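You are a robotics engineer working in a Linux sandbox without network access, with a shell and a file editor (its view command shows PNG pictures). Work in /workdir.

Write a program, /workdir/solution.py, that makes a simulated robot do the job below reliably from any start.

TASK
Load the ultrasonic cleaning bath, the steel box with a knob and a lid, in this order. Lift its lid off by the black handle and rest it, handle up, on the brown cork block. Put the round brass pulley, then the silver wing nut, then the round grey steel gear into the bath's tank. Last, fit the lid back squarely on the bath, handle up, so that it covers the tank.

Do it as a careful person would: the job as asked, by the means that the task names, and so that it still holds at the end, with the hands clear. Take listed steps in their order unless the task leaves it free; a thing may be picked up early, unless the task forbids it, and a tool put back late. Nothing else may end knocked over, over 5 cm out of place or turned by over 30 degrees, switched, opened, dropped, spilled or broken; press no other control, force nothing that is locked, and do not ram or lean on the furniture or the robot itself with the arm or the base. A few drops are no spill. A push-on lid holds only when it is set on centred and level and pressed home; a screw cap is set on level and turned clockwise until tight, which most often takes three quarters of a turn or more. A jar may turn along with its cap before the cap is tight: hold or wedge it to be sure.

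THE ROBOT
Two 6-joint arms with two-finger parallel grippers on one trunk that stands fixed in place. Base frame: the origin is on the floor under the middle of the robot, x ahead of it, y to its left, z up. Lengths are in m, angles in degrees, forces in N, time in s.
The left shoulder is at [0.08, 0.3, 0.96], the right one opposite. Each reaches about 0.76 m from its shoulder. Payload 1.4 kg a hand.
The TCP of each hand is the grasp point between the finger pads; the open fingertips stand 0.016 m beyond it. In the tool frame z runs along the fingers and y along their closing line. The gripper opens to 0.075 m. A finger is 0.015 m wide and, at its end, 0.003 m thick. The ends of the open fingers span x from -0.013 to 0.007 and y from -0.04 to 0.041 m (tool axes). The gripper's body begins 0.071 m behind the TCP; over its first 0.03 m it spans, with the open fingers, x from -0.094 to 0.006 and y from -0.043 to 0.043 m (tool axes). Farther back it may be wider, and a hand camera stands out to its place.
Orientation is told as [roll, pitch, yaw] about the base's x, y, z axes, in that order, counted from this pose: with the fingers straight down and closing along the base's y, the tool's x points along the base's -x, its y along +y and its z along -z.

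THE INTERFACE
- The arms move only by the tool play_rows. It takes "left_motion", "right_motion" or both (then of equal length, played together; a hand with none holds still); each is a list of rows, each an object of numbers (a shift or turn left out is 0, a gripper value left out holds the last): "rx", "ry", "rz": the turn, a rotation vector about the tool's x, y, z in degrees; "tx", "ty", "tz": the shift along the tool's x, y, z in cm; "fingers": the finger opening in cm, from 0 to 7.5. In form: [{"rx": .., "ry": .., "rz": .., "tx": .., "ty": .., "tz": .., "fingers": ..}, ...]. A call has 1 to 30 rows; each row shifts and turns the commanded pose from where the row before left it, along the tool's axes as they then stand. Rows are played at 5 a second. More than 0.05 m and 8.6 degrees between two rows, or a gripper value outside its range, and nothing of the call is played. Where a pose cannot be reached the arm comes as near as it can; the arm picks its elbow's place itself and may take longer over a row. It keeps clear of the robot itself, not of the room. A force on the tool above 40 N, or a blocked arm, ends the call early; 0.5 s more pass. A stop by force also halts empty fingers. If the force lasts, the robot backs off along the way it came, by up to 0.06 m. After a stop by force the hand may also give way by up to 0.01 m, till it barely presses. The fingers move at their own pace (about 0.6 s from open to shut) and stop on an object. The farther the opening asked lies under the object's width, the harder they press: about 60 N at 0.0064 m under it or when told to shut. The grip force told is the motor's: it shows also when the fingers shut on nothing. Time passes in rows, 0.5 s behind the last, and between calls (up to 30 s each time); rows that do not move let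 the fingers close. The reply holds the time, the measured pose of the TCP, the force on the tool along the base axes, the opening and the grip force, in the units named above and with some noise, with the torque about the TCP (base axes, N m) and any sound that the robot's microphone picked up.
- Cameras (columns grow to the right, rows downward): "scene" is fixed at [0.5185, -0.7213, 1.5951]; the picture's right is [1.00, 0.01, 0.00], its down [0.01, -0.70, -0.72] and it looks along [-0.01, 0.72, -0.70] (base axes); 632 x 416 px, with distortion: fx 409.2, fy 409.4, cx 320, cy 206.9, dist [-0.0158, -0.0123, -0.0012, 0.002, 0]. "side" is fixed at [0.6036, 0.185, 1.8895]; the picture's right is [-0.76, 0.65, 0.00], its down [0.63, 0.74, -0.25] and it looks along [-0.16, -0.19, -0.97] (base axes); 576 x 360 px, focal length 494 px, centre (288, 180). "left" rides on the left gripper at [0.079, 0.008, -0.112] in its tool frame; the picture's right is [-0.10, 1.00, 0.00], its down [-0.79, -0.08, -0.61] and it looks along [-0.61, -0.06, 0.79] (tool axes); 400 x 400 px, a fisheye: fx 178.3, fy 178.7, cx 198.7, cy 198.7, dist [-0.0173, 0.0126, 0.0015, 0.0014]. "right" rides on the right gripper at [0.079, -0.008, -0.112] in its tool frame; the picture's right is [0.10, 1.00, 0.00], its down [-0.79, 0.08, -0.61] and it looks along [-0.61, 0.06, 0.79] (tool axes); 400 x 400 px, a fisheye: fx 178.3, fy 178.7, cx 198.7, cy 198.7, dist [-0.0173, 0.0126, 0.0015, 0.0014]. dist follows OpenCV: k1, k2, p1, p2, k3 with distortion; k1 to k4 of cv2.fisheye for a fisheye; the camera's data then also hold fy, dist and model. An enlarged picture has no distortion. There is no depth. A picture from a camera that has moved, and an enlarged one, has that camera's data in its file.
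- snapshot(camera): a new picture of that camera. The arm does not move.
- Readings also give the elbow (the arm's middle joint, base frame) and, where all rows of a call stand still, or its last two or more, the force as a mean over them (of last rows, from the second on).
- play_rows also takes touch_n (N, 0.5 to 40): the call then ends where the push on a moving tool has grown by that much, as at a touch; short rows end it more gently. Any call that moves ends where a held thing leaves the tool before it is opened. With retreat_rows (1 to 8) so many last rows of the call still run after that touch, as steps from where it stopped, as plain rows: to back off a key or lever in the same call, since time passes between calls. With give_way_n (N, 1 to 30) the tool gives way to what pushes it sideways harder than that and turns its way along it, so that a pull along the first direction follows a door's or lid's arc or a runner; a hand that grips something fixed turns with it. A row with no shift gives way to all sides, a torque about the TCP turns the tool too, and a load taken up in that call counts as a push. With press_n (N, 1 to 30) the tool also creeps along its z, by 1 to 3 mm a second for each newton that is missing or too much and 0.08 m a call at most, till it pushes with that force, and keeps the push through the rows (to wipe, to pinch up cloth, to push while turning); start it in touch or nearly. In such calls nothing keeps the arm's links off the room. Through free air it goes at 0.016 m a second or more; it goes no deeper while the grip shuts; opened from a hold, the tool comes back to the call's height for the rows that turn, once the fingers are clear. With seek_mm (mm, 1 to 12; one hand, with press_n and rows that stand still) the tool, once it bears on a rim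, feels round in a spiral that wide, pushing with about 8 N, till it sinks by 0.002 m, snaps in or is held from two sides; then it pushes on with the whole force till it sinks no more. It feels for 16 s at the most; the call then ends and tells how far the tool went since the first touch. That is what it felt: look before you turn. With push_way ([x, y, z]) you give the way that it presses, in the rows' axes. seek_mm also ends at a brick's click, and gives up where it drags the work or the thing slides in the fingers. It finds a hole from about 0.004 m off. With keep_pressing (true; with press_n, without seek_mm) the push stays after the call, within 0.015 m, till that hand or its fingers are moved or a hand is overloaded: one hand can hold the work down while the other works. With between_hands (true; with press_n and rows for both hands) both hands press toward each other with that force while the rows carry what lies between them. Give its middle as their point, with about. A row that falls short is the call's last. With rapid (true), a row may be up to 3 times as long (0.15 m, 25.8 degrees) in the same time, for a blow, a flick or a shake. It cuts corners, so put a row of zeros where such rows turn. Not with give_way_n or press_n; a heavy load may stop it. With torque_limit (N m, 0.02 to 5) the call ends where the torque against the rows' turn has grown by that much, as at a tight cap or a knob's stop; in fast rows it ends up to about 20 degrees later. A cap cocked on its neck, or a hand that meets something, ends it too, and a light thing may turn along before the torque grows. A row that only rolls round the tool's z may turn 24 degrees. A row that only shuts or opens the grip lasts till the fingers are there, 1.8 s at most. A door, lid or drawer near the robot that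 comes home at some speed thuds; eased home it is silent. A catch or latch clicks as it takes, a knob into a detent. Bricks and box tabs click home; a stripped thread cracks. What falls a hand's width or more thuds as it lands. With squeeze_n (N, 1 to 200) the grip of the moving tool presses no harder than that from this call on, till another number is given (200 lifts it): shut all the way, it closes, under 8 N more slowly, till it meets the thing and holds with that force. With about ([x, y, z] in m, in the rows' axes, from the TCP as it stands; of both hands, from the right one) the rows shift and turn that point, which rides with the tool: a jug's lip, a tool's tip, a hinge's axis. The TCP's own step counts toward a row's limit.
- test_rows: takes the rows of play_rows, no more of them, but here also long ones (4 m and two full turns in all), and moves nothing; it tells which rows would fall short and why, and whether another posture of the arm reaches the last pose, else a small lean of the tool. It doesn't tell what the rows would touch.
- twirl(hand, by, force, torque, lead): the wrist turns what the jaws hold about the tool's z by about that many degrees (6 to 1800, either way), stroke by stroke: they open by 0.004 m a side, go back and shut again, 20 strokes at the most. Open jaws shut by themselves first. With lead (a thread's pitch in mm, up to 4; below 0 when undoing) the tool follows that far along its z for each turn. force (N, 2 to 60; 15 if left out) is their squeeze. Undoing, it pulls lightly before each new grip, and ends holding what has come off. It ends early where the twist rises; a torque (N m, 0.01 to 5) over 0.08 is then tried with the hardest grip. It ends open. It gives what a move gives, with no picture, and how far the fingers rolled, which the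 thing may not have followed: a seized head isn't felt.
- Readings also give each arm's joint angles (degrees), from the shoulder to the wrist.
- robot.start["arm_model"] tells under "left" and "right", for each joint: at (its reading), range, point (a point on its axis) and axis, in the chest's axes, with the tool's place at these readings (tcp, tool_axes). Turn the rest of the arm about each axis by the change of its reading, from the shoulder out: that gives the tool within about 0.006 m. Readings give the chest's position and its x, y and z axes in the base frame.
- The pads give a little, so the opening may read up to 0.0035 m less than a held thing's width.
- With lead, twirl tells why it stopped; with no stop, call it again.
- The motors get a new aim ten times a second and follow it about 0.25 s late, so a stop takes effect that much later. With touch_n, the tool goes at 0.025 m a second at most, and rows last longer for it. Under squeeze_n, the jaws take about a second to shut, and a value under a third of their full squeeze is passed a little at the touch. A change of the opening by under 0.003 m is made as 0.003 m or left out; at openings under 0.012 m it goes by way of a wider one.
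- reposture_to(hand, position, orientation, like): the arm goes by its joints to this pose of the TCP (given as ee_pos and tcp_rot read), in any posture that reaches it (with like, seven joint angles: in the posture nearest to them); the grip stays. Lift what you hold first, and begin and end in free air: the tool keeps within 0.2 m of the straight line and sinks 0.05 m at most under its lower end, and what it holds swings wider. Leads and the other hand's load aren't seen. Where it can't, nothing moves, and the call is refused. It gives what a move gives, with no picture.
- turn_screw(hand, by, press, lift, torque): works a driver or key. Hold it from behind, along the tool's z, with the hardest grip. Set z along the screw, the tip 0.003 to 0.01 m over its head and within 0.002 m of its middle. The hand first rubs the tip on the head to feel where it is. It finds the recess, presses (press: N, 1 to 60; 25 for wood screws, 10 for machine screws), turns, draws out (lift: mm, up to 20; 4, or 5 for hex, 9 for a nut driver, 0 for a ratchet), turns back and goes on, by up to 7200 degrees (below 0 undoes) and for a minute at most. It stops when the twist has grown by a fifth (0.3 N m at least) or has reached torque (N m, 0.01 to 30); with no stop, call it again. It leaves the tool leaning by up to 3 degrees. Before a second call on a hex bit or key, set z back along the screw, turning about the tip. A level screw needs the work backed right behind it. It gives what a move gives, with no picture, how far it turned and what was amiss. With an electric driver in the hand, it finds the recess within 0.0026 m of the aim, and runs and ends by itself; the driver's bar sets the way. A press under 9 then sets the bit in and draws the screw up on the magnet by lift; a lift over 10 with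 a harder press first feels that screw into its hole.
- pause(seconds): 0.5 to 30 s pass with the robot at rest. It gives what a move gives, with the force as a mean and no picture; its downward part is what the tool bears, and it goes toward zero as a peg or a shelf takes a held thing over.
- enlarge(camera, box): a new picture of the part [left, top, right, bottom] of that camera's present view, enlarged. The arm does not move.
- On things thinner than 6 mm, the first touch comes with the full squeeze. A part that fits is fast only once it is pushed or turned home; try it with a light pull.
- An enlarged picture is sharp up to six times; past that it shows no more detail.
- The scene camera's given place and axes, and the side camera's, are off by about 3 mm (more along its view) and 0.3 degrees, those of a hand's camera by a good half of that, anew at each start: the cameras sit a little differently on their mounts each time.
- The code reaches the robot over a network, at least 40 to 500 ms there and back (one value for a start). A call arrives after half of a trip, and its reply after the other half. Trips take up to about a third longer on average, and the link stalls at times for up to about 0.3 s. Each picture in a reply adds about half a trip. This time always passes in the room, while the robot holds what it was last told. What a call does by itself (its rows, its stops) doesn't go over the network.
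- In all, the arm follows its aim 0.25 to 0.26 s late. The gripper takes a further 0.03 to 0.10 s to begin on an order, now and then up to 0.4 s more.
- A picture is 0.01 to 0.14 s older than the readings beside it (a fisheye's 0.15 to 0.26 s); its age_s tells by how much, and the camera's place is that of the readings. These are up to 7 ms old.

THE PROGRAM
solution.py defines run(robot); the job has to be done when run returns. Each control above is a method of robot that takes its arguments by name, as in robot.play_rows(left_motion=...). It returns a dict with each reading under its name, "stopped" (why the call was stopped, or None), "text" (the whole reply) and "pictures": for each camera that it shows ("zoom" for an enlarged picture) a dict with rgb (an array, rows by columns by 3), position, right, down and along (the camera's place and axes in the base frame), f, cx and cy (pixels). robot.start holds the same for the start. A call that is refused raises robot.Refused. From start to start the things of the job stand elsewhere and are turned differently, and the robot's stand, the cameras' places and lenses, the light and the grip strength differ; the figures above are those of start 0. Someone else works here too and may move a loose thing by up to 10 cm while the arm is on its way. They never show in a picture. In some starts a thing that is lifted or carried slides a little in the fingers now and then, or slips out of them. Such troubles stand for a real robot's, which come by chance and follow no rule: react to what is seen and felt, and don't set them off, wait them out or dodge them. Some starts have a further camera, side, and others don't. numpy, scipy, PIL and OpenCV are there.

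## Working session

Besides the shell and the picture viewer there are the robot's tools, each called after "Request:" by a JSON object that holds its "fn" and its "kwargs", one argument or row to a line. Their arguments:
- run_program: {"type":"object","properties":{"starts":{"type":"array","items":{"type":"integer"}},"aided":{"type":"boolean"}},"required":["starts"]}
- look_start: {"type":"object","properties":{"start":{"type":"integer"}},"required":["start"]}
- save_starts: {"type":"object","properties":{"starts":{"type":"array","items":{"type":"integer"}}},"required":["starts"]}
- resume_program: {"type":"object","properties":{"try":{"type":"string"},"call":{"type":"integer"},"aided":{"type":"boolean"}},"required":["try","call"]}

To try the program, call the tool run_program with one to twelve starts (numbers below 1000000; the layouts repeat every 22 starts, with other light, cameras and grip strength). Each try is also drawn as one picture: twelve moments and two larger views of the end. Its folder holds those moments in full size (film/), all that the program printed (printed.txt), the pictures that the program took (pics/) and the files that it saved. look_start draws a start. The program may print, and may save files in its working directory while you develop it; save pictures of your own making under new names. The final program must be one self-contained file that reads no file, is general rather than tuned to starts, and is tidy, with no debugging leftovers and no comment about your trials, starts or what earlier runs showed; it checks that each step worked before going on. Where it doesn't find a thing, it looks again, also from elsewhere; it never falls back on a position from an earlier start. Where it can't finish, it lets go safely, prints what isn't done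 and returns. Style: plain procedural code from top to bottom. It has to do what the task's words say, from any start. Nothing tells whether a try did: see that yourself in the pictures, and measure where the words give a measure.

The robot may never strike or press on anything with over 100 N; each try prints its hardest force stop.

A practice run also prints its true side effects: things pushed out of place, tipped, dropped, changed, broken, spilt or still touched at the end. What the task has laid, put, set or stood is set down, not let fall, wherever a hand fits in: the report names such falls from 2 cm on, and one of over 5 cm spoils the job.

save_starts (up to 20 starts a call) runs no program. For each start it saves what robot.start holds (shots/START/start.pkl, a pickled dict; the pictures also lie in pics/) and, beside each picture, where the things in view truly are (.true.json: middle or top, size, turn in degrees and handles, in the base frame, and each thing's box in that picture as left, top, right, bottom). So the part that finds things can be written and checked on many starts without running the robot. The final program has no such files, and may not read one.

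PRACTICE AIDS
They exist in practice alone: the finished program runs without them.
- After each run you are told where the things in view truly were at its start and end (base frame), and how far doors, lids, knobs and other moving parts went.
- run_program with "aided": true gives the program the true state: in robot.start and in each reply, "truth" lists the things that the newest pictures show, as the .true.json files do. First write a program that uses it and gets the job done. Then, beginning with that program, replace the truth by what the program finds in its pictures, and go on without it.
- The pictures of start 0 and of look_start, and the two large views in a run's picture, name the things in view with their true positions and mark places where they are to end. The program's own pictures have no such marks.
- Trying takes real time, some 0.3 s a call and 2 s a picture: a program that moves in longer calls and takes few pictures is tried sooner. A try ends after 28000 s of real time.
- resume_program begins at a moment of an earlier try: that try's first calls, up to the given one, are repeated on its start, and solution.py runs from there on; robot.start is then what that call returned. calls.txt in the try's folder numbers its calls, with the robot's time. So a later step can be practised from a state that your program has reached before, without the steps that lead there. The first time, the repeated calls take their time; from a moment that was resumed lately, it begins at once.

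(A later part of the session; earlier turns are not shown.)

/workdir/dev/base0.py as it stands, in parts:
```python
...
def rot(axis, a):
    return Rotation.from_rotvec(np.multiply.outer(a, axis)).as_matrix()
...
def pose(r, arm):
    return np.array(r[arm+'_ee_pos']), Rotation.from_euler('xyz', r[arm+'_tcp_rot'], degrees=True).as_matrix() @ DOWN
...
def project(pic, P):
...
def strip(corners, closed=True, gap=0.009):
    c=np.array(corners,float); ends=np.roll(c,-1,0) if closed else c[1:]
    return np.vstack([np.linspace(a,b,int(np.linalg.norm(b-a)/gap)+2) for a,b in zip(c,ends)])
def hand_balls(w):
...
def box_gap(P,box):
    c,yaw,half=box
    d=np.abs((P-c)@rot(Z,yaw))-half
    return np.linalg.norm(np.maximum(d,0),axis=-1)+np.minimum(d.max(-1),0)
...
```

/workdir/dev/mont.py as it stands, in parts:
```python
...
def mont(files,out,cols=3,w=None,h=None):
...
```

Request:
{"fn": "run_program", "kwargs": {
  "starts": [3,1,4],
  "aided": true
}}

```text
start 3: the program ran to its end; ended at 208 s after 95 calls; force stops 0; side effects: none; picture: runs/007_start3/film.png
truly, at the start (base frame, m): bath lid middle [0.54, -0.04, 0.976], turned -90.0 degrees; sanding block middle [0.495, 0.188, 0.795], turned -79.0 degrees; brass pulley middle [0.552, -0.378, 0.79], turned 32.0 degrees; wing nut middle [0.493, -0.28, 0.79], turned -11.0 degrees; steel gear middle [0.484, -0.378, 0.789], turned 103.0 degrees; ultrasonic bath middle [0.552, -0.04, 0.87], turned -90.0 degrees; ultrasonic bath power button middle [0.462, -0.135, 0.806], slid to -0.0 (shut 0.0, open 0.002); ultrasonic bath timer knob middle [0.456, -0.074, 0.812], turned to 0.0 degrees (shut 0.0, open 270.0); large screwdriver middle [0.544, 0.543, 0.792], turned -112.0 degrees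; bath plug middle [0.652, -0.194, 0.8], turned -85.0 degrees; t-handle key middle [0.595, 0.485, 0.784], turned -35.0 degrees; bath cord middle [0.646, -0.145, 0.794]; digital scale tare button middle [0.709, -0.33, 0.799], slid to -0.0 (shut 0.0, open 0.002); sheet offcut middle [0.696, 0.405, 0.781], turned -90.0 degrees; small screwdriver middle [0.539, 0.606, 0.786], turned -128.0 degrees; black lever middle [0.605, 0.552, 0.787], turned -162.0 degrees
truly, at the end (base frame, m): bath lid middle [0.54, -0.04, 0.976], turned -90.0 degrees; sanding block middle [0.495, 0.188, 0.795], turned -79.0 degrees; brass pulley middle [0.552, -0.378, 0.79], turned 32.0 degrees; wing nut middle [0.493, -0.28, 0.79], turned -11.0 degrees; steel gear middle [0.484, -0.378, 0.789], turned 103.0 degrees; ultrasonic bath middle [0.552, -0.04, 0.87], turned -90.0 degrees; large screwdriver middle [0.544, 0.543, 0.792], turned -112.0 degrees; tailstock handwheel middle [0.526, 0.662, 0.883], turned to -0.0 degrees (shut 0.0, open 360.0); feed handwheel middle [0.462, 0.68, 0.815], turned to 0.0 degrees (shut 0.0, open 360.0); small screwdriver middle [0.539, 0.606, 0.786], turned -128.0 degrees; ultrasonic bath power button middle [0.462, -0.135, 0.806], slid to -0.0 (shut 0.0, open 0.002); t-handle key middle [0.595, 0.485, 0.784], turned -35.0 degrees; black lever middle [0.605, 0.552, 0.787], turned -162.0 degrees; live centre middle [0.526, 0.756, 0.885], turned to 0.0 degrees (shut 0.0, open 360.0); cross slide handwheel middle [0.384, 0.803, 0.827], turned to -0.0 degrees (shut 0.0, open 360.0)
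truly, parts that move: ultrasonic bath power button slides from 0 (shut) to 2 (open) mm: -0 at the start, -0 to -0 on the way, -0 at the end; ultrasonic bath timer knob turns from 0 (shut) to 270 (open) degrees: 0 at the start, 0 to 0 on the way, 0 at the end; digital scale tare button slides from 0 (shut) to 2 (open) mm: -0 at the start, -0 to -0 on the way, -0 at the end; tailstock handwheel turns from 0 (shut) to 360 (open) degrees: -0 at the start, -0 to -0 on the way, -0 at the end; feed handwheel turns from 0 (shut) to 360 (open) degrees: 0 at the start, 0 to 0 on the way, 0 at the end; live centre turns from 0 (shut) to 360 (open) degrees: 0 at the start, 0 to 0 on the way, 0 at the end; cross slide handwheel turns from 0 (shut) to 360 (open) degrees: -0 at the start, -0 to -0 on the way, -0 at the end; drill switch turns from 0 (shut) to 24 (open) degrees: 0 at the start, 0 to 0 on the way, 0 at the end
, 0.0, -3.0] 0.0749 0.0
view 93.6 [ 0.3857 -0.0606  1.2011] lag [ 1.3 -0.9 -6.6] [0.7 0.7 0.1] [63.2, 17.6, 0.0, 60.2, 41.8, 130.5, -36.7] [1.6, -2.8, 0.6] 0.0749 0.1
view 100.3 [ 0.348  -0.0482  1.057 ] lag [0.4 1.6 4.5] [-1.5 -0.5  0.3] [68.1, 32.3, 0.0, 60.0, 77.5, 128.6, -77.6] [0.5, 2.3, 0.5] 0.0749 0.1
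view 105.3 [0.3407 0.0428 1.0458] lag [-0.  -0.  -2.5] [ 0.9 -0.1 -0.2] [53.0, 13.5, 0.0, 77.6, 72.0, 101.0, -61.0] [2.2, -2.4, 1.7] 0.0749 0.0
view 123.0 [ 0.6113 -0.299   1.0922] lag [-3.8 -1.7  2.1] [ 0.   0.7 -0.6] [-10.2, 29.7, 0.0, 60.2, 42.7, 41.1, -68.5] [-5.4, 1.5, -1.9] 0.0749 0.0
view 128.5 [ 0.4079 -0.0367  1.0931] lag [ 0.1  0.1 -2.8] [-0.5  0.5  0.3] [41.3, -11.0, 0.0, 117.2, 5.8, 88.9, -52.6] [2.5, 1.4, 1.1] 0.0749 0.2
view 134.3 [ 0.545  -0.1665  1.1483] lag [-0.9  1.   2.6] [-0.3 -0.8  0.2] [10.7, 24.2, 0.0, 48.8, 56.1, 71.0, -17.9] [-5.9, 0.0, -4.9] 0.0749 0.0
view 140.4 [ 0.3511 -0.2119  1.0651] lag [-0.7 -1.  -1.6] [-0.1  0.8 -0.4] [-0.8, -25.8, 0.0, 120.9, 37.1, 47.8, -36.5] [2.4, -0.9, 2.4] 0.0749 0.0
view 146.9 [ 0.4649 -0.0416  1.1291] lag [-2.5 -3.2 -2.6] [-0.1  0.7 -0. ] [49.7, 10.9, 0.0, 90.1, 21.7, 131.6, -74.3] [-2.1, -4.2, -2.5] 0.0749 0.0
view 154.2 [ 0.4483 -0.1602  1.1275] lag [-0.2 -0.7  3.2] [-0.1 -0.5  0.1] [19.8, 19.0, 0.0, 50.5, 77.6, 96.7, 26.4] [-3.5, -1.5, -4.7] 0.0749 0.0
view 159.1 [ 0.374  -0.0593  1.1299] lag [ 1.2 -1.8 -2.4] [-0.6  0.6 -0. ] [34.3, -2.5, 0.0, 83.8, 55.8, 96.3, 67.4] [3.1, 2.2, 2.5] 0.0749 0.1
view 167.9 [ 0.4829 -0.0573  1.1333] lag [-0.9 -0.   3.4] [ 0.  -0.5 -0.2] [29.6, 26.2, 0.0, 44.2, 72.3, 74.8, -75.8] [-5.3, -2.1, -4.8] 0.0749 0.1
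view 174.4 [ 0.4673 -0.0818  1.0695] lag [-0.1 -0.5  3.6] [ 0.7 -0.1  0.2] [38.1, 40.3, 0.0, 33.1, 83.3, 119.3, 2.8] [-4.1, -4.7, -3.7] 0.0749 0.0
view 178.9 [ 0.4174 -0.0431  1.2531] lag [ 1.3  2.3 -2.5] [-0.4  0.6 -0.4] [45.6, 14.0, 0.0, 43.8, 61.1, 112.8, -15.9] [2.6, 2.1, 4.2] 0.0749 0.1
view 183.9 [0.4559 0.0324 1.1024] lag [ 1.2 -0.4 -2.3] [-1.   0.1 -0.3] [47.9, 11.5, 0.0, 88.7, 14.0, 111.5, -13.1] [1.9, 2.4, 2.3] 0.0749 0.1
view 191.1 [ 0.449  -0.1411  1.1266] lag [ 0.7  3.3 -3.8] [0.1 0.4 0.6] [27.5, -2.2, 0.0, 88.5, 48.6, 117.7, 84.6] [0.3, 0.4, -0.1] 0.0749 0.0
view 198.2 [ 0.4467 -0.1919  1.1665] lag [-0.6  0.2  1.2] [ 0.5 -0.3 -0.1] [25.1, 5.8, 0.0, 66.6, 61.5, 109.6, -14.5] [-2.8, -1.5, -4.4] 0.0749 0.1
view 204.0 [ 0.4841 -0.1931  1.0889] lag [ 0.3  0.6 -0.8] [-0.4  0.5  0. ] [7.8, 4.9, 0.0, 86.4, 45.0, 85.7, 55.0] [3.3, 0.1, 2.0] 0.0749 0.2

start 1: the program ran to its end; ended at 165 s after 93 calls; force stops 0; side effects: none; picture: runs/007_start1/film.png
truly, at the start (base frame, m): bath lid middle [0.54, 0.01, 0.976], turned -90.0 degrees; sanding block middle [0.508, 0.255, 0.795], turned 136.0 degrees; brass pulley middle [0.551, -0.342, 0.79], turned -29.0 degrees; wing nut middle [0.54, -0.291, 0.79], turned -143.0 degrees; steel gear middle [0.617, -0.321, 0.789], turned 79.0 degrees; ultrasonic bath middle [0.552, 0.01, 0.87], turned -90.0 degrees; ultrasonic bath power button middle [0.462, -0.085, 0.806], slid to -0.0 (shut 0.0, open 0.002); ultrasonic bath timer knob middle [0.456, -0.024, 0.812], turned to 0.0 degrees (shut 0.0, open 270.0); bath plug middle [0.652, -0.144, 0.8], turned -85.0 degrees; large screwdriver middle [0.544, 0.593, 0.792], turned -112.0 degrees; digital scale tare button middle [0.709, -0.28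, 0.799], slid to -0.0 (shut 0.0, open 0.002); t-handle key middle [0.595, 0.535, 0.784], turned -35.0 degrees; bath cord middle [0.646, -0.095, 0.794]; sheet offcut middle [0.696, 0.455, 0.781], turned -90.0 degrees; aluminium bar middle [0.745, 0.289, 0.791], turned 87.0 degrees; brass bar middle [0.745, 0.246, 0.791], turned 86.0 degrees
truly, at the end (base frame, m): bath lid middle [0.54, 0.01, 0.976], turned -90.0 degrees; sanding block middle [0.508, 0.255, 0.795], turned 136.0 degrees; brass pulley middle [0.551, -0.342, 0.79], turned -29.0 degrees; wing nut middle [0.54, -0.291, 0.79], turned -143.0 degrees; steel gear middle [0.617, -0.321, 0.789], turned 79.0 degrees; ultrasonic bath middle [0.552, 0.01, 0.87], turned -90.0 degrees; large screwdriver middle [0.544, 0.593, 0.792], turned -112.0 degrees; tailstock handwheel middle [0.526, 0.712, 0.883], turned to -0.0 degrees (shut 0.0, open 360.0); feed handwheel middle [0.462, 0.73, 0.815], turned to 0.0 degrees (shut 0.0, open 360.0); small screwdriver middle [0.539, 0.656, 0.786], turned -128.0 degrees; t-handle key middle [0.595, 0.535, 0.784], turned -35.0 degrees; ultrasonic bath power button middle [0.462, -0.085, 0.806], slid to -0.0 (shut 0.0, open 0.002); black lever middle [0.605, 0.602, 0.787], turned -162.0 degrees
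truly, parts that move: ultrasonic bath power button slides from 0 (shut) to 2 (open) mm: -0 at the start, -0 to -0 on the way, -0 at the end; ultrasonic bath timer knob turns from 0 (shut) to 270 (open) degrees: 0 at the start, 0 to 0 on the way, 0 at the end; digital scale tare button slides from 0 (shut) to 2 (open) mm: -0 at the start, -0 to -0 on the way, -0 at the end; tailstock handwheel turns from 0 (shut) to 360 (open) degrees: -0 at the start, -0 to -0 on the way, -0 at the end; feed handwheel turns from 0 (shut) to 360 (open) degrees: 0 at the start, 0 to 0 on the way, 0 at the end; drill lever turns from 0 (shut) to 72 (open) degrees: -0 at the start, -0 to -0 on the way, -0 at the end; drill switch turns from 0 (shut) to 24 (open) degrees: 0 at the start, 0 to 0 on the way, 0 at the end; drill quill slides from 0 (shut) to 36 (open) mm: -0 at the start, -0 to -0 on the way, -0 at the end
16.8, -44.8] [1.6, -2.0, 0.7] 0.0749 0.0
view 72.0 [0.3469 0.0197 1.0702] lag [-2.   0.   0.3] [-0.3 -0.3  0.2] [48.3, 17.8, 0.0, 64.3, 75.6, 88.0, -49.6] [-3.5, 2.6, -3.0] 0.0749 0.0
view 79.3 [ 0.3383 -0.0181  1.0334] lag [-0.2 -2.5 -2.9] [ 0.4  0.7 -0.5] [43.6, 10.9, 0.0, 85.2, 58.1, 91.8, 84.2] [3.2, -2.5, 2.5] 0.0749 0.1
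view 82.7 [0.2861 0.0618 1.0167] lag [ 0.8 -3.8 -1.3] [-0.2  0.2  0.2] [54.5, -2.3, 0.0, 100.7, 60.9, 118.6, 61.2] [1.7, -2.0, 1.3] 0.0749 0.1
view 92.8 [ 0.5866 -0.0959  1.0702] lag [-6.4 -2.7 -0.8] [-0.2  0.5 -0.5] [19.3, 25.5, 0.0, 70.0, 29.8, 72.5, -48.3] [-4.7, -1.4, -1.9] 0.0749 0.0
view 96.8 [0.4665 0.0672 1.0999] lag [ 1.8  1.3 -8.8] [-0.4  0.6  0.3] [38.6, 24.6, 0.0, 63.7, 35.1, 78.5, 0.7] [0.4, -0.3, 0.1] 0.0749 0.0
view 102.1 [ 0.4258 -0.2062  1.0494] lag [ 3.1  1.7 -1.3] [-0.2  0.1 -0.2] [2.8, 9.0, 0.0, 83.7, 69.9, 49.2, -80.0] [0.7, 0.6, -0.7] 0.0749 0.1
view 106.0 [ 0.3333 -0.0228  1.127 ] lag [ 1.2  0.4 -1.6] [-0.4  0.3  0.3] [48.0, -13.8, 0.0, 102.2, 34.6, 84.4, -50.5] [1.8, 1.0, 2.6] 0.0749 0.1
view 113.5 [ 0.4101 -0.0757  1.1745] lag [-1.4  2.  -0. ] [ 0.1 -0.2  0.5] [37.0, 10.6, 0.0, 56.4, 75.5, 115.3, 83.3] [-2.5, -2.1, -5.4] 0.0749 0.0
view 118.0 [ 0.3206 -0.1313  1.0295] lag [ 0.2 -1.2 -1.8] [-0.4  0.2 -0.1] [37.7, -18.4, 0.0, 115.6, 42.9, 104.5, 22.2] [1.8, 2.5, 2.1] 0.0749 0.0
view 121.3 [0.3766 0.0382 1.1484] lag [-2.  -4.8 -2.5] [-0.8  0.4  0.4] [56.0, 3.2, 0.0, 85.3, 30.2, 123.6, 30.9] [-1.0, -4.2, -3.4] 0.0749 0.1
view 125.5 [ 0.3762 -0.1331  1.0912] lag [ 0.6  0.9 -4.6] [-0.5  0.3  0.2] [26.0, 2.0, 0.0, 79.8, 71.2, 99.5, 64.3] [-1.1, -0.4, -1.2] 0.0749 0.1
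view 131.0 [ 0.5347 -0.0508  1.0875] lag [-2.1 -3.9  2.4] [-0.2  0.  -0.8] [27.7, 30.5, 0.0, 51.3, 51.4, 84.0, -23.3] [-6.0, -3.2, -3.6] 0.0749 0.0
view 137.7 [ 0.4382 -0.1573  1.1307] lag [ 2.3 -0.4 -3.3] [-0.6  0.5  0.1] [3.4, -7.1, 0.0, 102.1, 37.0, 60.5, 94.9] [3.9, 0.4, 3.1] 0.0749 0.1
view 148.1 [ 0.5105 -0.0592  1.1874] lag [-1.6 -1.4  2. ] [ 0.7 -0.2 -0.2] [31.0, 18.6, 0.0, 54.0, 57.1, 83.8, -94.5] [-4.4, -3.0, -5.3] 0.0749 0.0
view 153.4 [0.4531 0.0027 1.0783] lag [0.4 0.2 2.8] [-0.3 -1.2  0.1] [26.6, 39.9, 0.0, 35.5, 76.7, 44.9, -49.7] [-3.0, 0.0, -2.1] 0.0749 0.1
view 157.3 [ 0.5461 -0.0924  1.1007] lag [ 0.9  0.7 -5.7] [-0.1  0.8  0.8] [12.4, 26.1, 0.0, 62.9, 38.1, 53.9, 0.0] [5.7, 1.8, 3.2] 0.0749 0.1
view 161.4 [0.3424 0.0181 1.0607] lag [ 2.   0.7 -2.8] [-0.8  0.6  0.1] [46.3, -7.4, 0.0, 111.7, 19.5, 96.5, 51.8] [3.7, 2.4, 2.3] 0.0749 0.1

start 4: the program ran to its end; ended at 181 s after 92 calls; force stops 0; side effects: none; picture: runs/007_start4/film.png
truly, at the start (base frame, m): bath lid middle [0.54, -0.04, 0.976], turned -90.0 degrees; sanding block middle [0.512, 0.255, 0.795], turned 11.0 degrees; brass pulley middle [0.62, -0.31, 0.79], turned 105.0 degrees; wing nut middle [0.503, -0.311, 0.79], turned -87.0 degrees; steel gear middle [0.563, -0.33, 0.789], turned -88.0 degrees; ultrasonic bath middle [0.552, -0.04, 0.87], turned -90.0 degrees; ultrasonic bath power button middle [0.462, -0.135, 0.806], slid to -0.0 (shut 0.0, open 0.002); ultrasonic bath timer knob middle [0.456, -0.074, 0.812], turned to 0.0 degrees (shut 0.0, open 270.0); large screwdriver middle [0.544, 0.543, 0.792], turned -112.0 degrees; bath plug middle [0.652, -0.194, 0.8], turned -85.0 degrees; t-handle key middle [0.595, 0.485, 0.784], turned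 -35.0 degrees; bath cord middle [0.646, -0.145, 0.794]; digital scale tare button middle [0.709, -0.33, 0.799], slid to -0.0 (shut 0.0, open 0.002); sheet offcut middle [0.696, 0.405, 0.781], turned -90.0 degrees; small screwdriver middle [0.539, 0.606, 0.786], turned -128.0 degrees; black lever middle [0.605, 0.552, 0.787], turned -162.0 degrees
truly, at the end (base frame, m): bath lid middle [0.54, -0.04, 0.976], turned -90.0 degrees; sanding block middle [0.512, 0.255, 0.795], turned 11.0 degrees; brass pulley middle [0.62, -0.31, 0.79], turned 105.0 degrees; wing nut middle [0.503, -0.311, 0.79], turned -87.0 degrees; steel gear middle [0.563, -0.33, 0.789], turned -88.0 degrees; ultrasonic bath middle [0.552, -0.04, 0.87], turned -90.0 degrees; large screwdriver middle [0.544, 0.543, 0.792], turned -112.0 degrees; ultrasonic bath power button middle [0.462, -0.135, 0.806], slid to -0.0 (shut 0.0, open 0.002); ultrasonic bath timer knob middle [0.456, -0.074, 0.812], turned to 0.0 degrees (shut 0.0, open 270.0)
truly, parts that move: ultrasonic bath power button slides from 0 (shut) to 2 (open) mm: -0 at the start, -0 to -0 on the way, -0 at the end; ultrasonic bath timer knob turns from 0 (shut) to 270 (open) degrees: 0 at the start, 0 to 0 on the way, 0 at the end; digital scale tare button slides from 0 (shut) to 2 (open) mm: -0 at the start, -0 to -0 on the way, -0 at the end; tailstock handwheel turns from 0 (shut) to 360 (open) degrees: -0 at the start, -0 to -0 on the way, -0 at the end; feed handwheel turns from 0 (shut) to 360 (open) degrees: 0 at the start, 0 to 0 on the way, 0 at the end; drill lever turns from 0 (shut) to 72 (open) degrees: -0 at the start, -0 to -0 on the way, -0 at the end; drill switch turns from 0 (shut) to 24 (open) degrees: 0 at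 the start, 0 to 0 on the way, 0 at the end; table clamp screw turns from 0 (shut) to 360 (open) degrees: 0 at the start, 0 to 0 on the way, 0 at the end
.1] [3.0, 0.0, 1.9] 0.0749 0.1
view 77.0 [ 0.3514 -0.0332  1.0645] lag [0.7 0.  5.8] [-1.  -0.2 -0.3] [49.0, -3.8, 0.0, 107.8, 18.9, 101.4, 46.3] [-0.1, 1.1, 1.1] 0.0749 0.1
view 83.7 [0.4471 0.09   1.1817] lag [ 0.6 -0.6  0.9] [-0.1 -0.4  0. ] [27.5, 9.1, 0.0, 61.0, 60.8, 75.0, -56.4] [-1.8, 1.2, -3.6] 0.0749 0.1
view 88.0 [ 0.3538 -0.0079  1.2352] lag [ 1.2  1.  -0.5] [ 0.  -0.3 -0.4] [42.5, 10.9, 0.0, 47.4, 64.2, 76.2, -15.1] [-1.3, 1.2, -3.7] 0.0749 0.1
view 97.6 [ 0.3571 -0.2145  1.0721] lag [ 0.2 -1.8 -1.2] [-0.1  0.6 -0.6] [0.9, -27.2, 0.0, 121.1, 32.5, 60.0, -3.8] [2.7, -1.1, 2.5] 0.0749 0.0
view 102.5 [ 0.3804 -0.0749  1.1821] lag [-0.9  0.3  0.4] [ 0.3 -0.3  0.2] [32.8, 4.2, 0.0, 62.7, 64.7, 84.7, -0.1] [-1.5, -1.6, -4.0] 0.0749 0.1
view 107.4 [ 0.546  -0.1006  1.1805] lag [-2.2  0.8  1.9] [-0.4 -0.4 -0. ] [11.0, 31.9, 0.0, 36.7, 59.2, 64.8, 53.6] [-4.6, -0.7, -4.0] 0.0749 0.1
view 112.5 [ 0.5156 -0.065   1.1273] lag [ 0.6  0.5 -5.4] [-0.3  0.7 -0.1] [35.9, 25.8, 0.0, 53.1, 55.5, 128.8, 53.8] [2.4, 0.6, 0.2] 0.0749 0.0
view 119.9 [ 0.3636 -0.1811  1.0851] lag [ 1.9  1.1 -0.9] [ 0.1 -0.1 -0.7] [45.2, -2.5, 0.0, 96.9, 66.3, 127.3, -62.1] [1.9, 1.0, 0.9] 0.0749 0.0
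view 125.8 [ 0.4634 -0.115   1.1387] lag [-3.1  0.3 -1.4] [-0.5 -0.  -0. ] [13.4, 9.0, 0.0, 73.6, 52.9, 46.6, -59.2] [-3.9, 0.6, -4.6] 0.0749 0.0
view 131.1 [ 0.3786 -0.1297  1.1357] lag [ 0.3  1.2 -2.1] [-0.1  0.5 -0.1] [45.4, -20.1, 0.0, 112.4, 29.5, 114.6, -70.2] [1.9, 1.0, 2.6] 0.0749 0.1
view 135.9 [ 0.4786 -0.258   1.041 ] lag [-1.9 -0.5  0.2] [-0.6 -0.6 -0. ] [-1.1, 5.9, 0.0, 92.4, 44.7, 61.6, -49.9] [-4.2, 1.1, -3.0] 0.0749 0.1
view 142.9 [ 0.444  -0.0886  1.1946] lag [-0.   0.1 -0.9] [-0.1 -0.2 -0. ] [24.4, 8.6, 0.0, 60.0, 60.7, 91.1, 56.7] [1.1, -0.1, 1.1] 0.0749 0.0
view 147.9 [ 0.5027 -0.1711  1.098 ] lag [-2.3  0.6  2.9] [-0.1 -0.4 -0.4] [8.7, 13.7, 0.0, 73.3, 47.3, 68.6, -0.7] [0.4, 0.2, 2.1] 0.0749 0.1
view 152.3 [ 0.5145 -0.0541  1.0717] lag [-0.1  1.1 -5.9] [-0.1  0.9  0. ] [37.3, 12.5, 0.0, 94.2, 9.2, 112.1, -24.6] [3.8, 2.9, 1.8] 0.0749 0.1
view 158.2 [ 0.2573 -0.1041  1.1176] lag [ 0.4  1.6 -4.6] [-0.4  0.1 -0.6] [58.7, -8.5, 0.0, 84.1, 83.8, 99.1, -68.5] [0.2, 0.5, -1.2] 0.0749 0.0
view 166.2 [ 0.4223 -0.205   1.0348] lag [-0.7  0.7 -1.8] [-0.5  0.1  0.1] [2.4, -10.5, 0.0, 116.4, 29.8, 75.2, 61.3] [1.4, 0.9, 1.3] 0.0749 0.0
view 174.1 [ 0.3427 -0.2058  1.0841] lag [-2.5  0.4 -3.1] [-0.5 -0.1 -0. ] [-1.1, 0.4, 0.0, 86.5, 83.3, 40.9, -64.4] [-3.1, 1.5, -3.2] 0.0749 0.0
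```

```bash
cd /workdir; python3 - <<'E'
import sys; sys.path.insert(0,'dev')
from base0 import *; from mont import mont
T,log=pickle.load(open('runs/007_start1/log.pkl','rb'))
def rect(c,yaw,a,b,z): return np.array([c[0],c[1],z])+strip([(a,b,0),(-a,b,0),(-a,-b,0),(a,-b,0)],gap=0.01)@rot(Z,np.radians(yaw)).T
l=T['bath lid']; k=T['sanding block']
P=np.vstack([rect(l['centre'],l['yaw'],.131,.084,.963),rect(k['centre'],k['yaw'],.055,.031,.81),[T[n]['centre'] for n in('brass pulley','wing nut','steel gear')]])
ims=[]
for e in log[2::2][:12]+log[:2]+log[3:5]:
    pic=e[1]; im=pic['rgb'][:,:,::-1].copy()
    for u,v in project(pic,P): cv2.circle(im,(int(round(u)),int(round(v))),1,(0,0,255),-1)
    ims.append(im)
mont(ims,'dev/o.jpg',4)
E
```

```text
(no output)
```

View /workdir/dev/o.jpg

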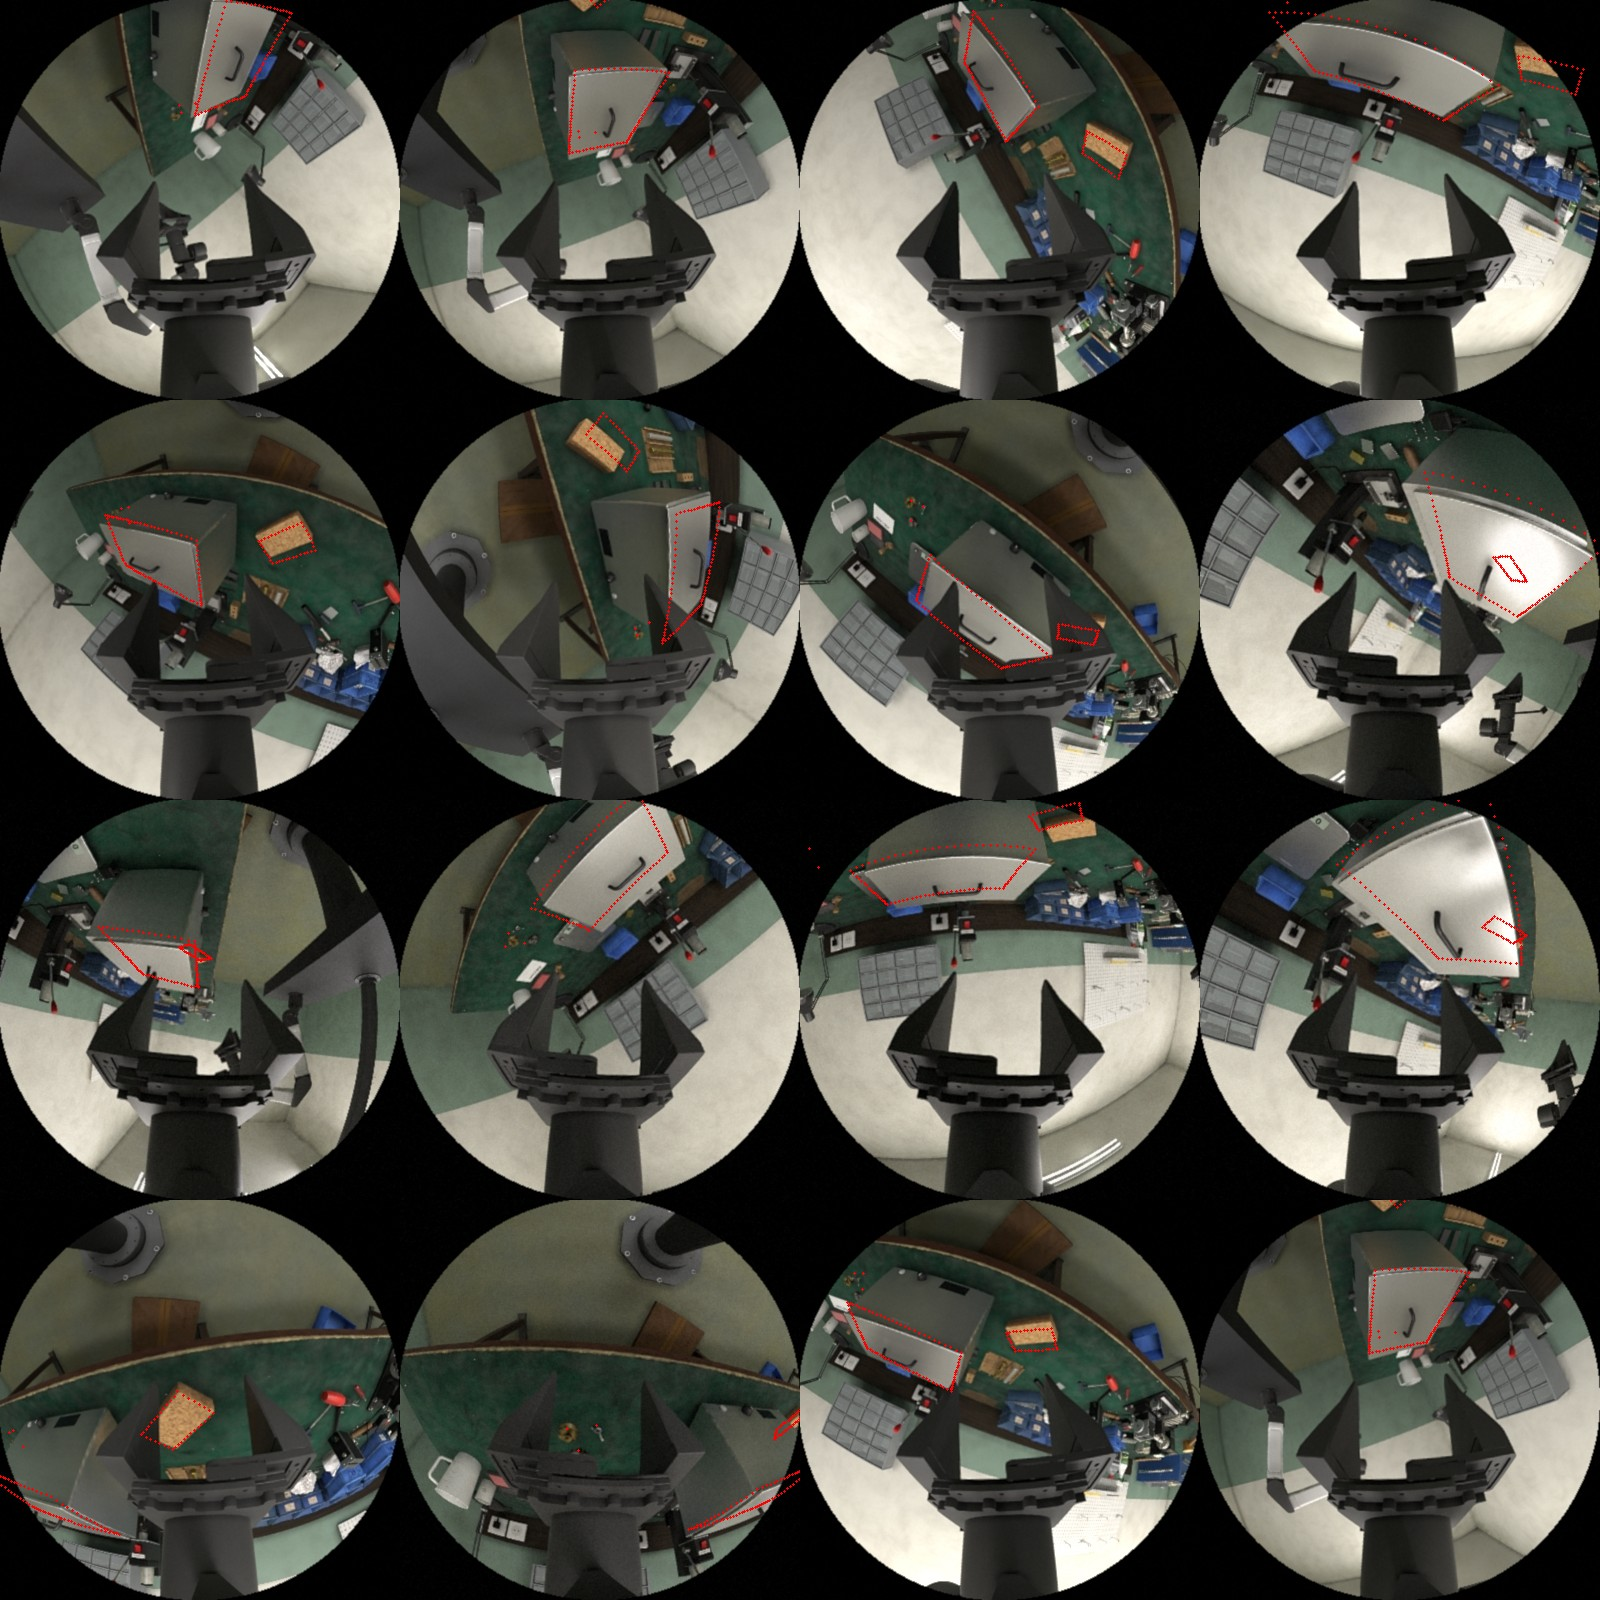

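```bash
cd /workdir; ls runs/007_start1/pics | head -12; cat > dev/gt.py <<'E'
import sys; sys.path.insert(0,'/workdir/dev')
from base0 import *
from scipy.optimize import least_squares
from scipy.ndimage import map_coordinates
def outline(c,yaw,a,b,z,gap=0.008):
    R=rot(Z,np.radians(yaw)); P=[];N=[]
    for n,t,h,l in ((X,Y,a,b),(-X,Y,a,b),(Y,X,b,a),(-Y,X,b,a)):
        for s in np.arange(-l+gap/2,l,gap): P.append(R@(n*h+t*s)+[c[0],c[1],z]); N.append((R@t,R@n))
    N=np.array(N); return np.array(P),N[:,0],N[:,1]
def cam_R(pic): return np.array([pic['right'],pic['down'],pic['along']]).T
def proj_x(pic,P,x):
    # x: (...,6) rotation about camera (base axes), shift
    Rm=Rotation.from_rotvec(x[...,:3]).as_matrix()
    Q=(P-(pic['position']+x[...,None,3:]))@Rm+pic['position']
    return project(pic,Q)
def handmask(pic,arm,r):
    p,R=pose(r,arm); hb=hand_balls(r[arm+'_gripper_width']); m=np.zeros((400,400),np.uint8)
    pts=hb[hb[:,3]==0,:3]
    for sel in (pts[(pts[:,1]>0)&(pts[:,2]>-0.052)],pts[(pts[:,1]<0)&(pts[:,2]>-0.052)],pts[pts[:,2]<-0.04]):
        cv2.fillConvexPoly(m,cv2.convexHull(project(pic,p+sel@R.T).astype(np.int32)),1)
    m[290:,140:270]=1
    yy,xx=np.mgrid[:400,:400]; m[np.hypot(xx-199,yy-199)>194]=1
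    return cv2.dilate(m,np.ones((9,9),np.uint8))>0
def samp(im,uv):
    uv=uv.astype(np.float32); sh=uv.shape[:-1]; u=uv.reshape(-1,sh[-1],2)
    return cv2.remap(im,u[...,0],u[...,1],cv2.INTER_LINEAR,borderValue=0).reshape(sh+im.shape[2:])
def fit(pic,arm,r,T,x0=np.zeros(6),s0=1.0,seed=0):
    rng=np.random.default_rng(seed)
    l=T['bath lid']; k=T['sanding block']
    P,Tn,N=outline(l['centre'],l['yaw'],.131,.084,.963)
    Pb,Tb,Nb=outline(k['centre'],k['yaw'],.055,.031,.81)
    b=T['ultrasonic bath']; bb=(np.array(b['centre']),np.radians(b['yaw']),np.array([.135,.1,.09]))
    vis=np.array([box_gap(np.linspace(p,pic['position'],40),bb).min()>0 for p in Pb])
    far=((Pb-pic['position'])*Nb).sum(1)>0
    Pb=Pb.copy(); Pb[~far,2]=0.78
    H=np.array(l['centre'])*[1,1,0]+strip([(-.036,0,.964),(-.036,0,.978),(-.027,0,.9865),(.027,0,.9865),(.036,0,.978),(.036,0,.964)],False,0.005)@rot(Z,np.radians(l['yaw'])).T
    P=np.vstack([P,Pb[vis]]);Tn=np.vstack([Tn,Tb[vis]]);N=np.vstack([N,Nb[vis]])
    g=np.log(pic['rgb'][...,0].astype(np.float32)+15); m=handmask(pic,arm,r)
    mean=x0.copy(); cov=np.diag(np.r_[[0.05]*3,[0.015]*3]**2)*s0**2; pri=np.r_[[0.07]*3,[0.02]*3]
    for sig,n in ((4,6000),(3,3000),(3,2000),(2,2000),(2,1000),(1.5,1000),(1,1000),(1,1000),(0.7,1000),(0.7,1000),(0.7,1000),(0.7,1000)):
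        gb=cv2.GaussianBlur(g,(0,0),sig); G=np.dstack([cv2.Sobel(gb,-1,1,0)/8,cv2.Sobel(gb,-1,0,1)/8])*sig*2.5; G[m]=0
        D=(cv2.GaussianBlur(g,(0,0),sig*2+3)-cv2.GaussianBlur(g,(0,0),max(sig,1)))*sig; D[m]=0
        x=rng.multivariate_normal(mean,cov,n); x[0]=mean
        uv=proj_x(pic,P,x); t=proj_x(pic,P+Tn*0.002,x)-uv; t/=np.linalg.norm(t,axis=-1,keepdims=True)
        nn=np.stack([t[...,1],-t[...,0]],-1); o=proj_x(pic,P+N*0.002,mean[None])-proj_x(pic,P,mean[None]); nn*=np.sign((nn[:1]*o).sum(-1))[...,None]
        gg=samp(G,uv); e=-(gg*nn).sum(-1)-np.abs((gg*t).sum(-1))
        s=np.tanh(np.maximum(e,0)/0.8).sum(-1)+1.5*np.tanh(np.maximum(samp(D,proj_x(pic,H,x)),0)/0.8).sum(-1)-1.0*((x/pri)**2).sum(-1)
        top=x[np.argsort(-s)[:40]]; mean=top[:15].mean(0); cov=np.cov(top.T)*1.5+1e-10*np.eye(6)
    return mean,s.max(),np.vstack([P,H])
if __name__=='__main__':
  from mont import mont
  for run in sys.argv[1:]:
    T,log=pickle.load(open(f'/workdir/runs/{run}/log.pkl','rb')); out=[]; ims=[]
    for e in log[2:]:
        arm,pic,r=e[:3]
        x,s,P=max((fit(pic,arm,r,T,seed=i) for i in range(2)),key=lambda a:a[1]); out.append((arm,x,s,pic,r,e[3]))
        im=pic['rgb'][:,:,::-1].copy()
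        for u,v in proj_x(pic,P,x[None])[0]: im[int(np.clip(round(v),0,399)),int(np.clip(round(u),0,399))]=(0,0,255)
        ims.append(im[:300])
    pickle.dump(out,open(f'/workdir/dev/gt_{run}.pkl','wb')); mont(ims[::2][:12],f'/workdir/dev/o_{run}.jpg',4)
E
time (python3 dev/gt.py 007_start1 007_start4 & python3 dev/gt.py 007_start3; wait)
```

```text
000_left.json
000_left.png
000_right.json
000_right.png
000_scene.json
000_scene.png
000_side.json
000_side.png
001_left.json
001_left.png
004_right.json
004_right.png
real	1m48.105s
user	2m37.373s
sys	0m5.366s
```

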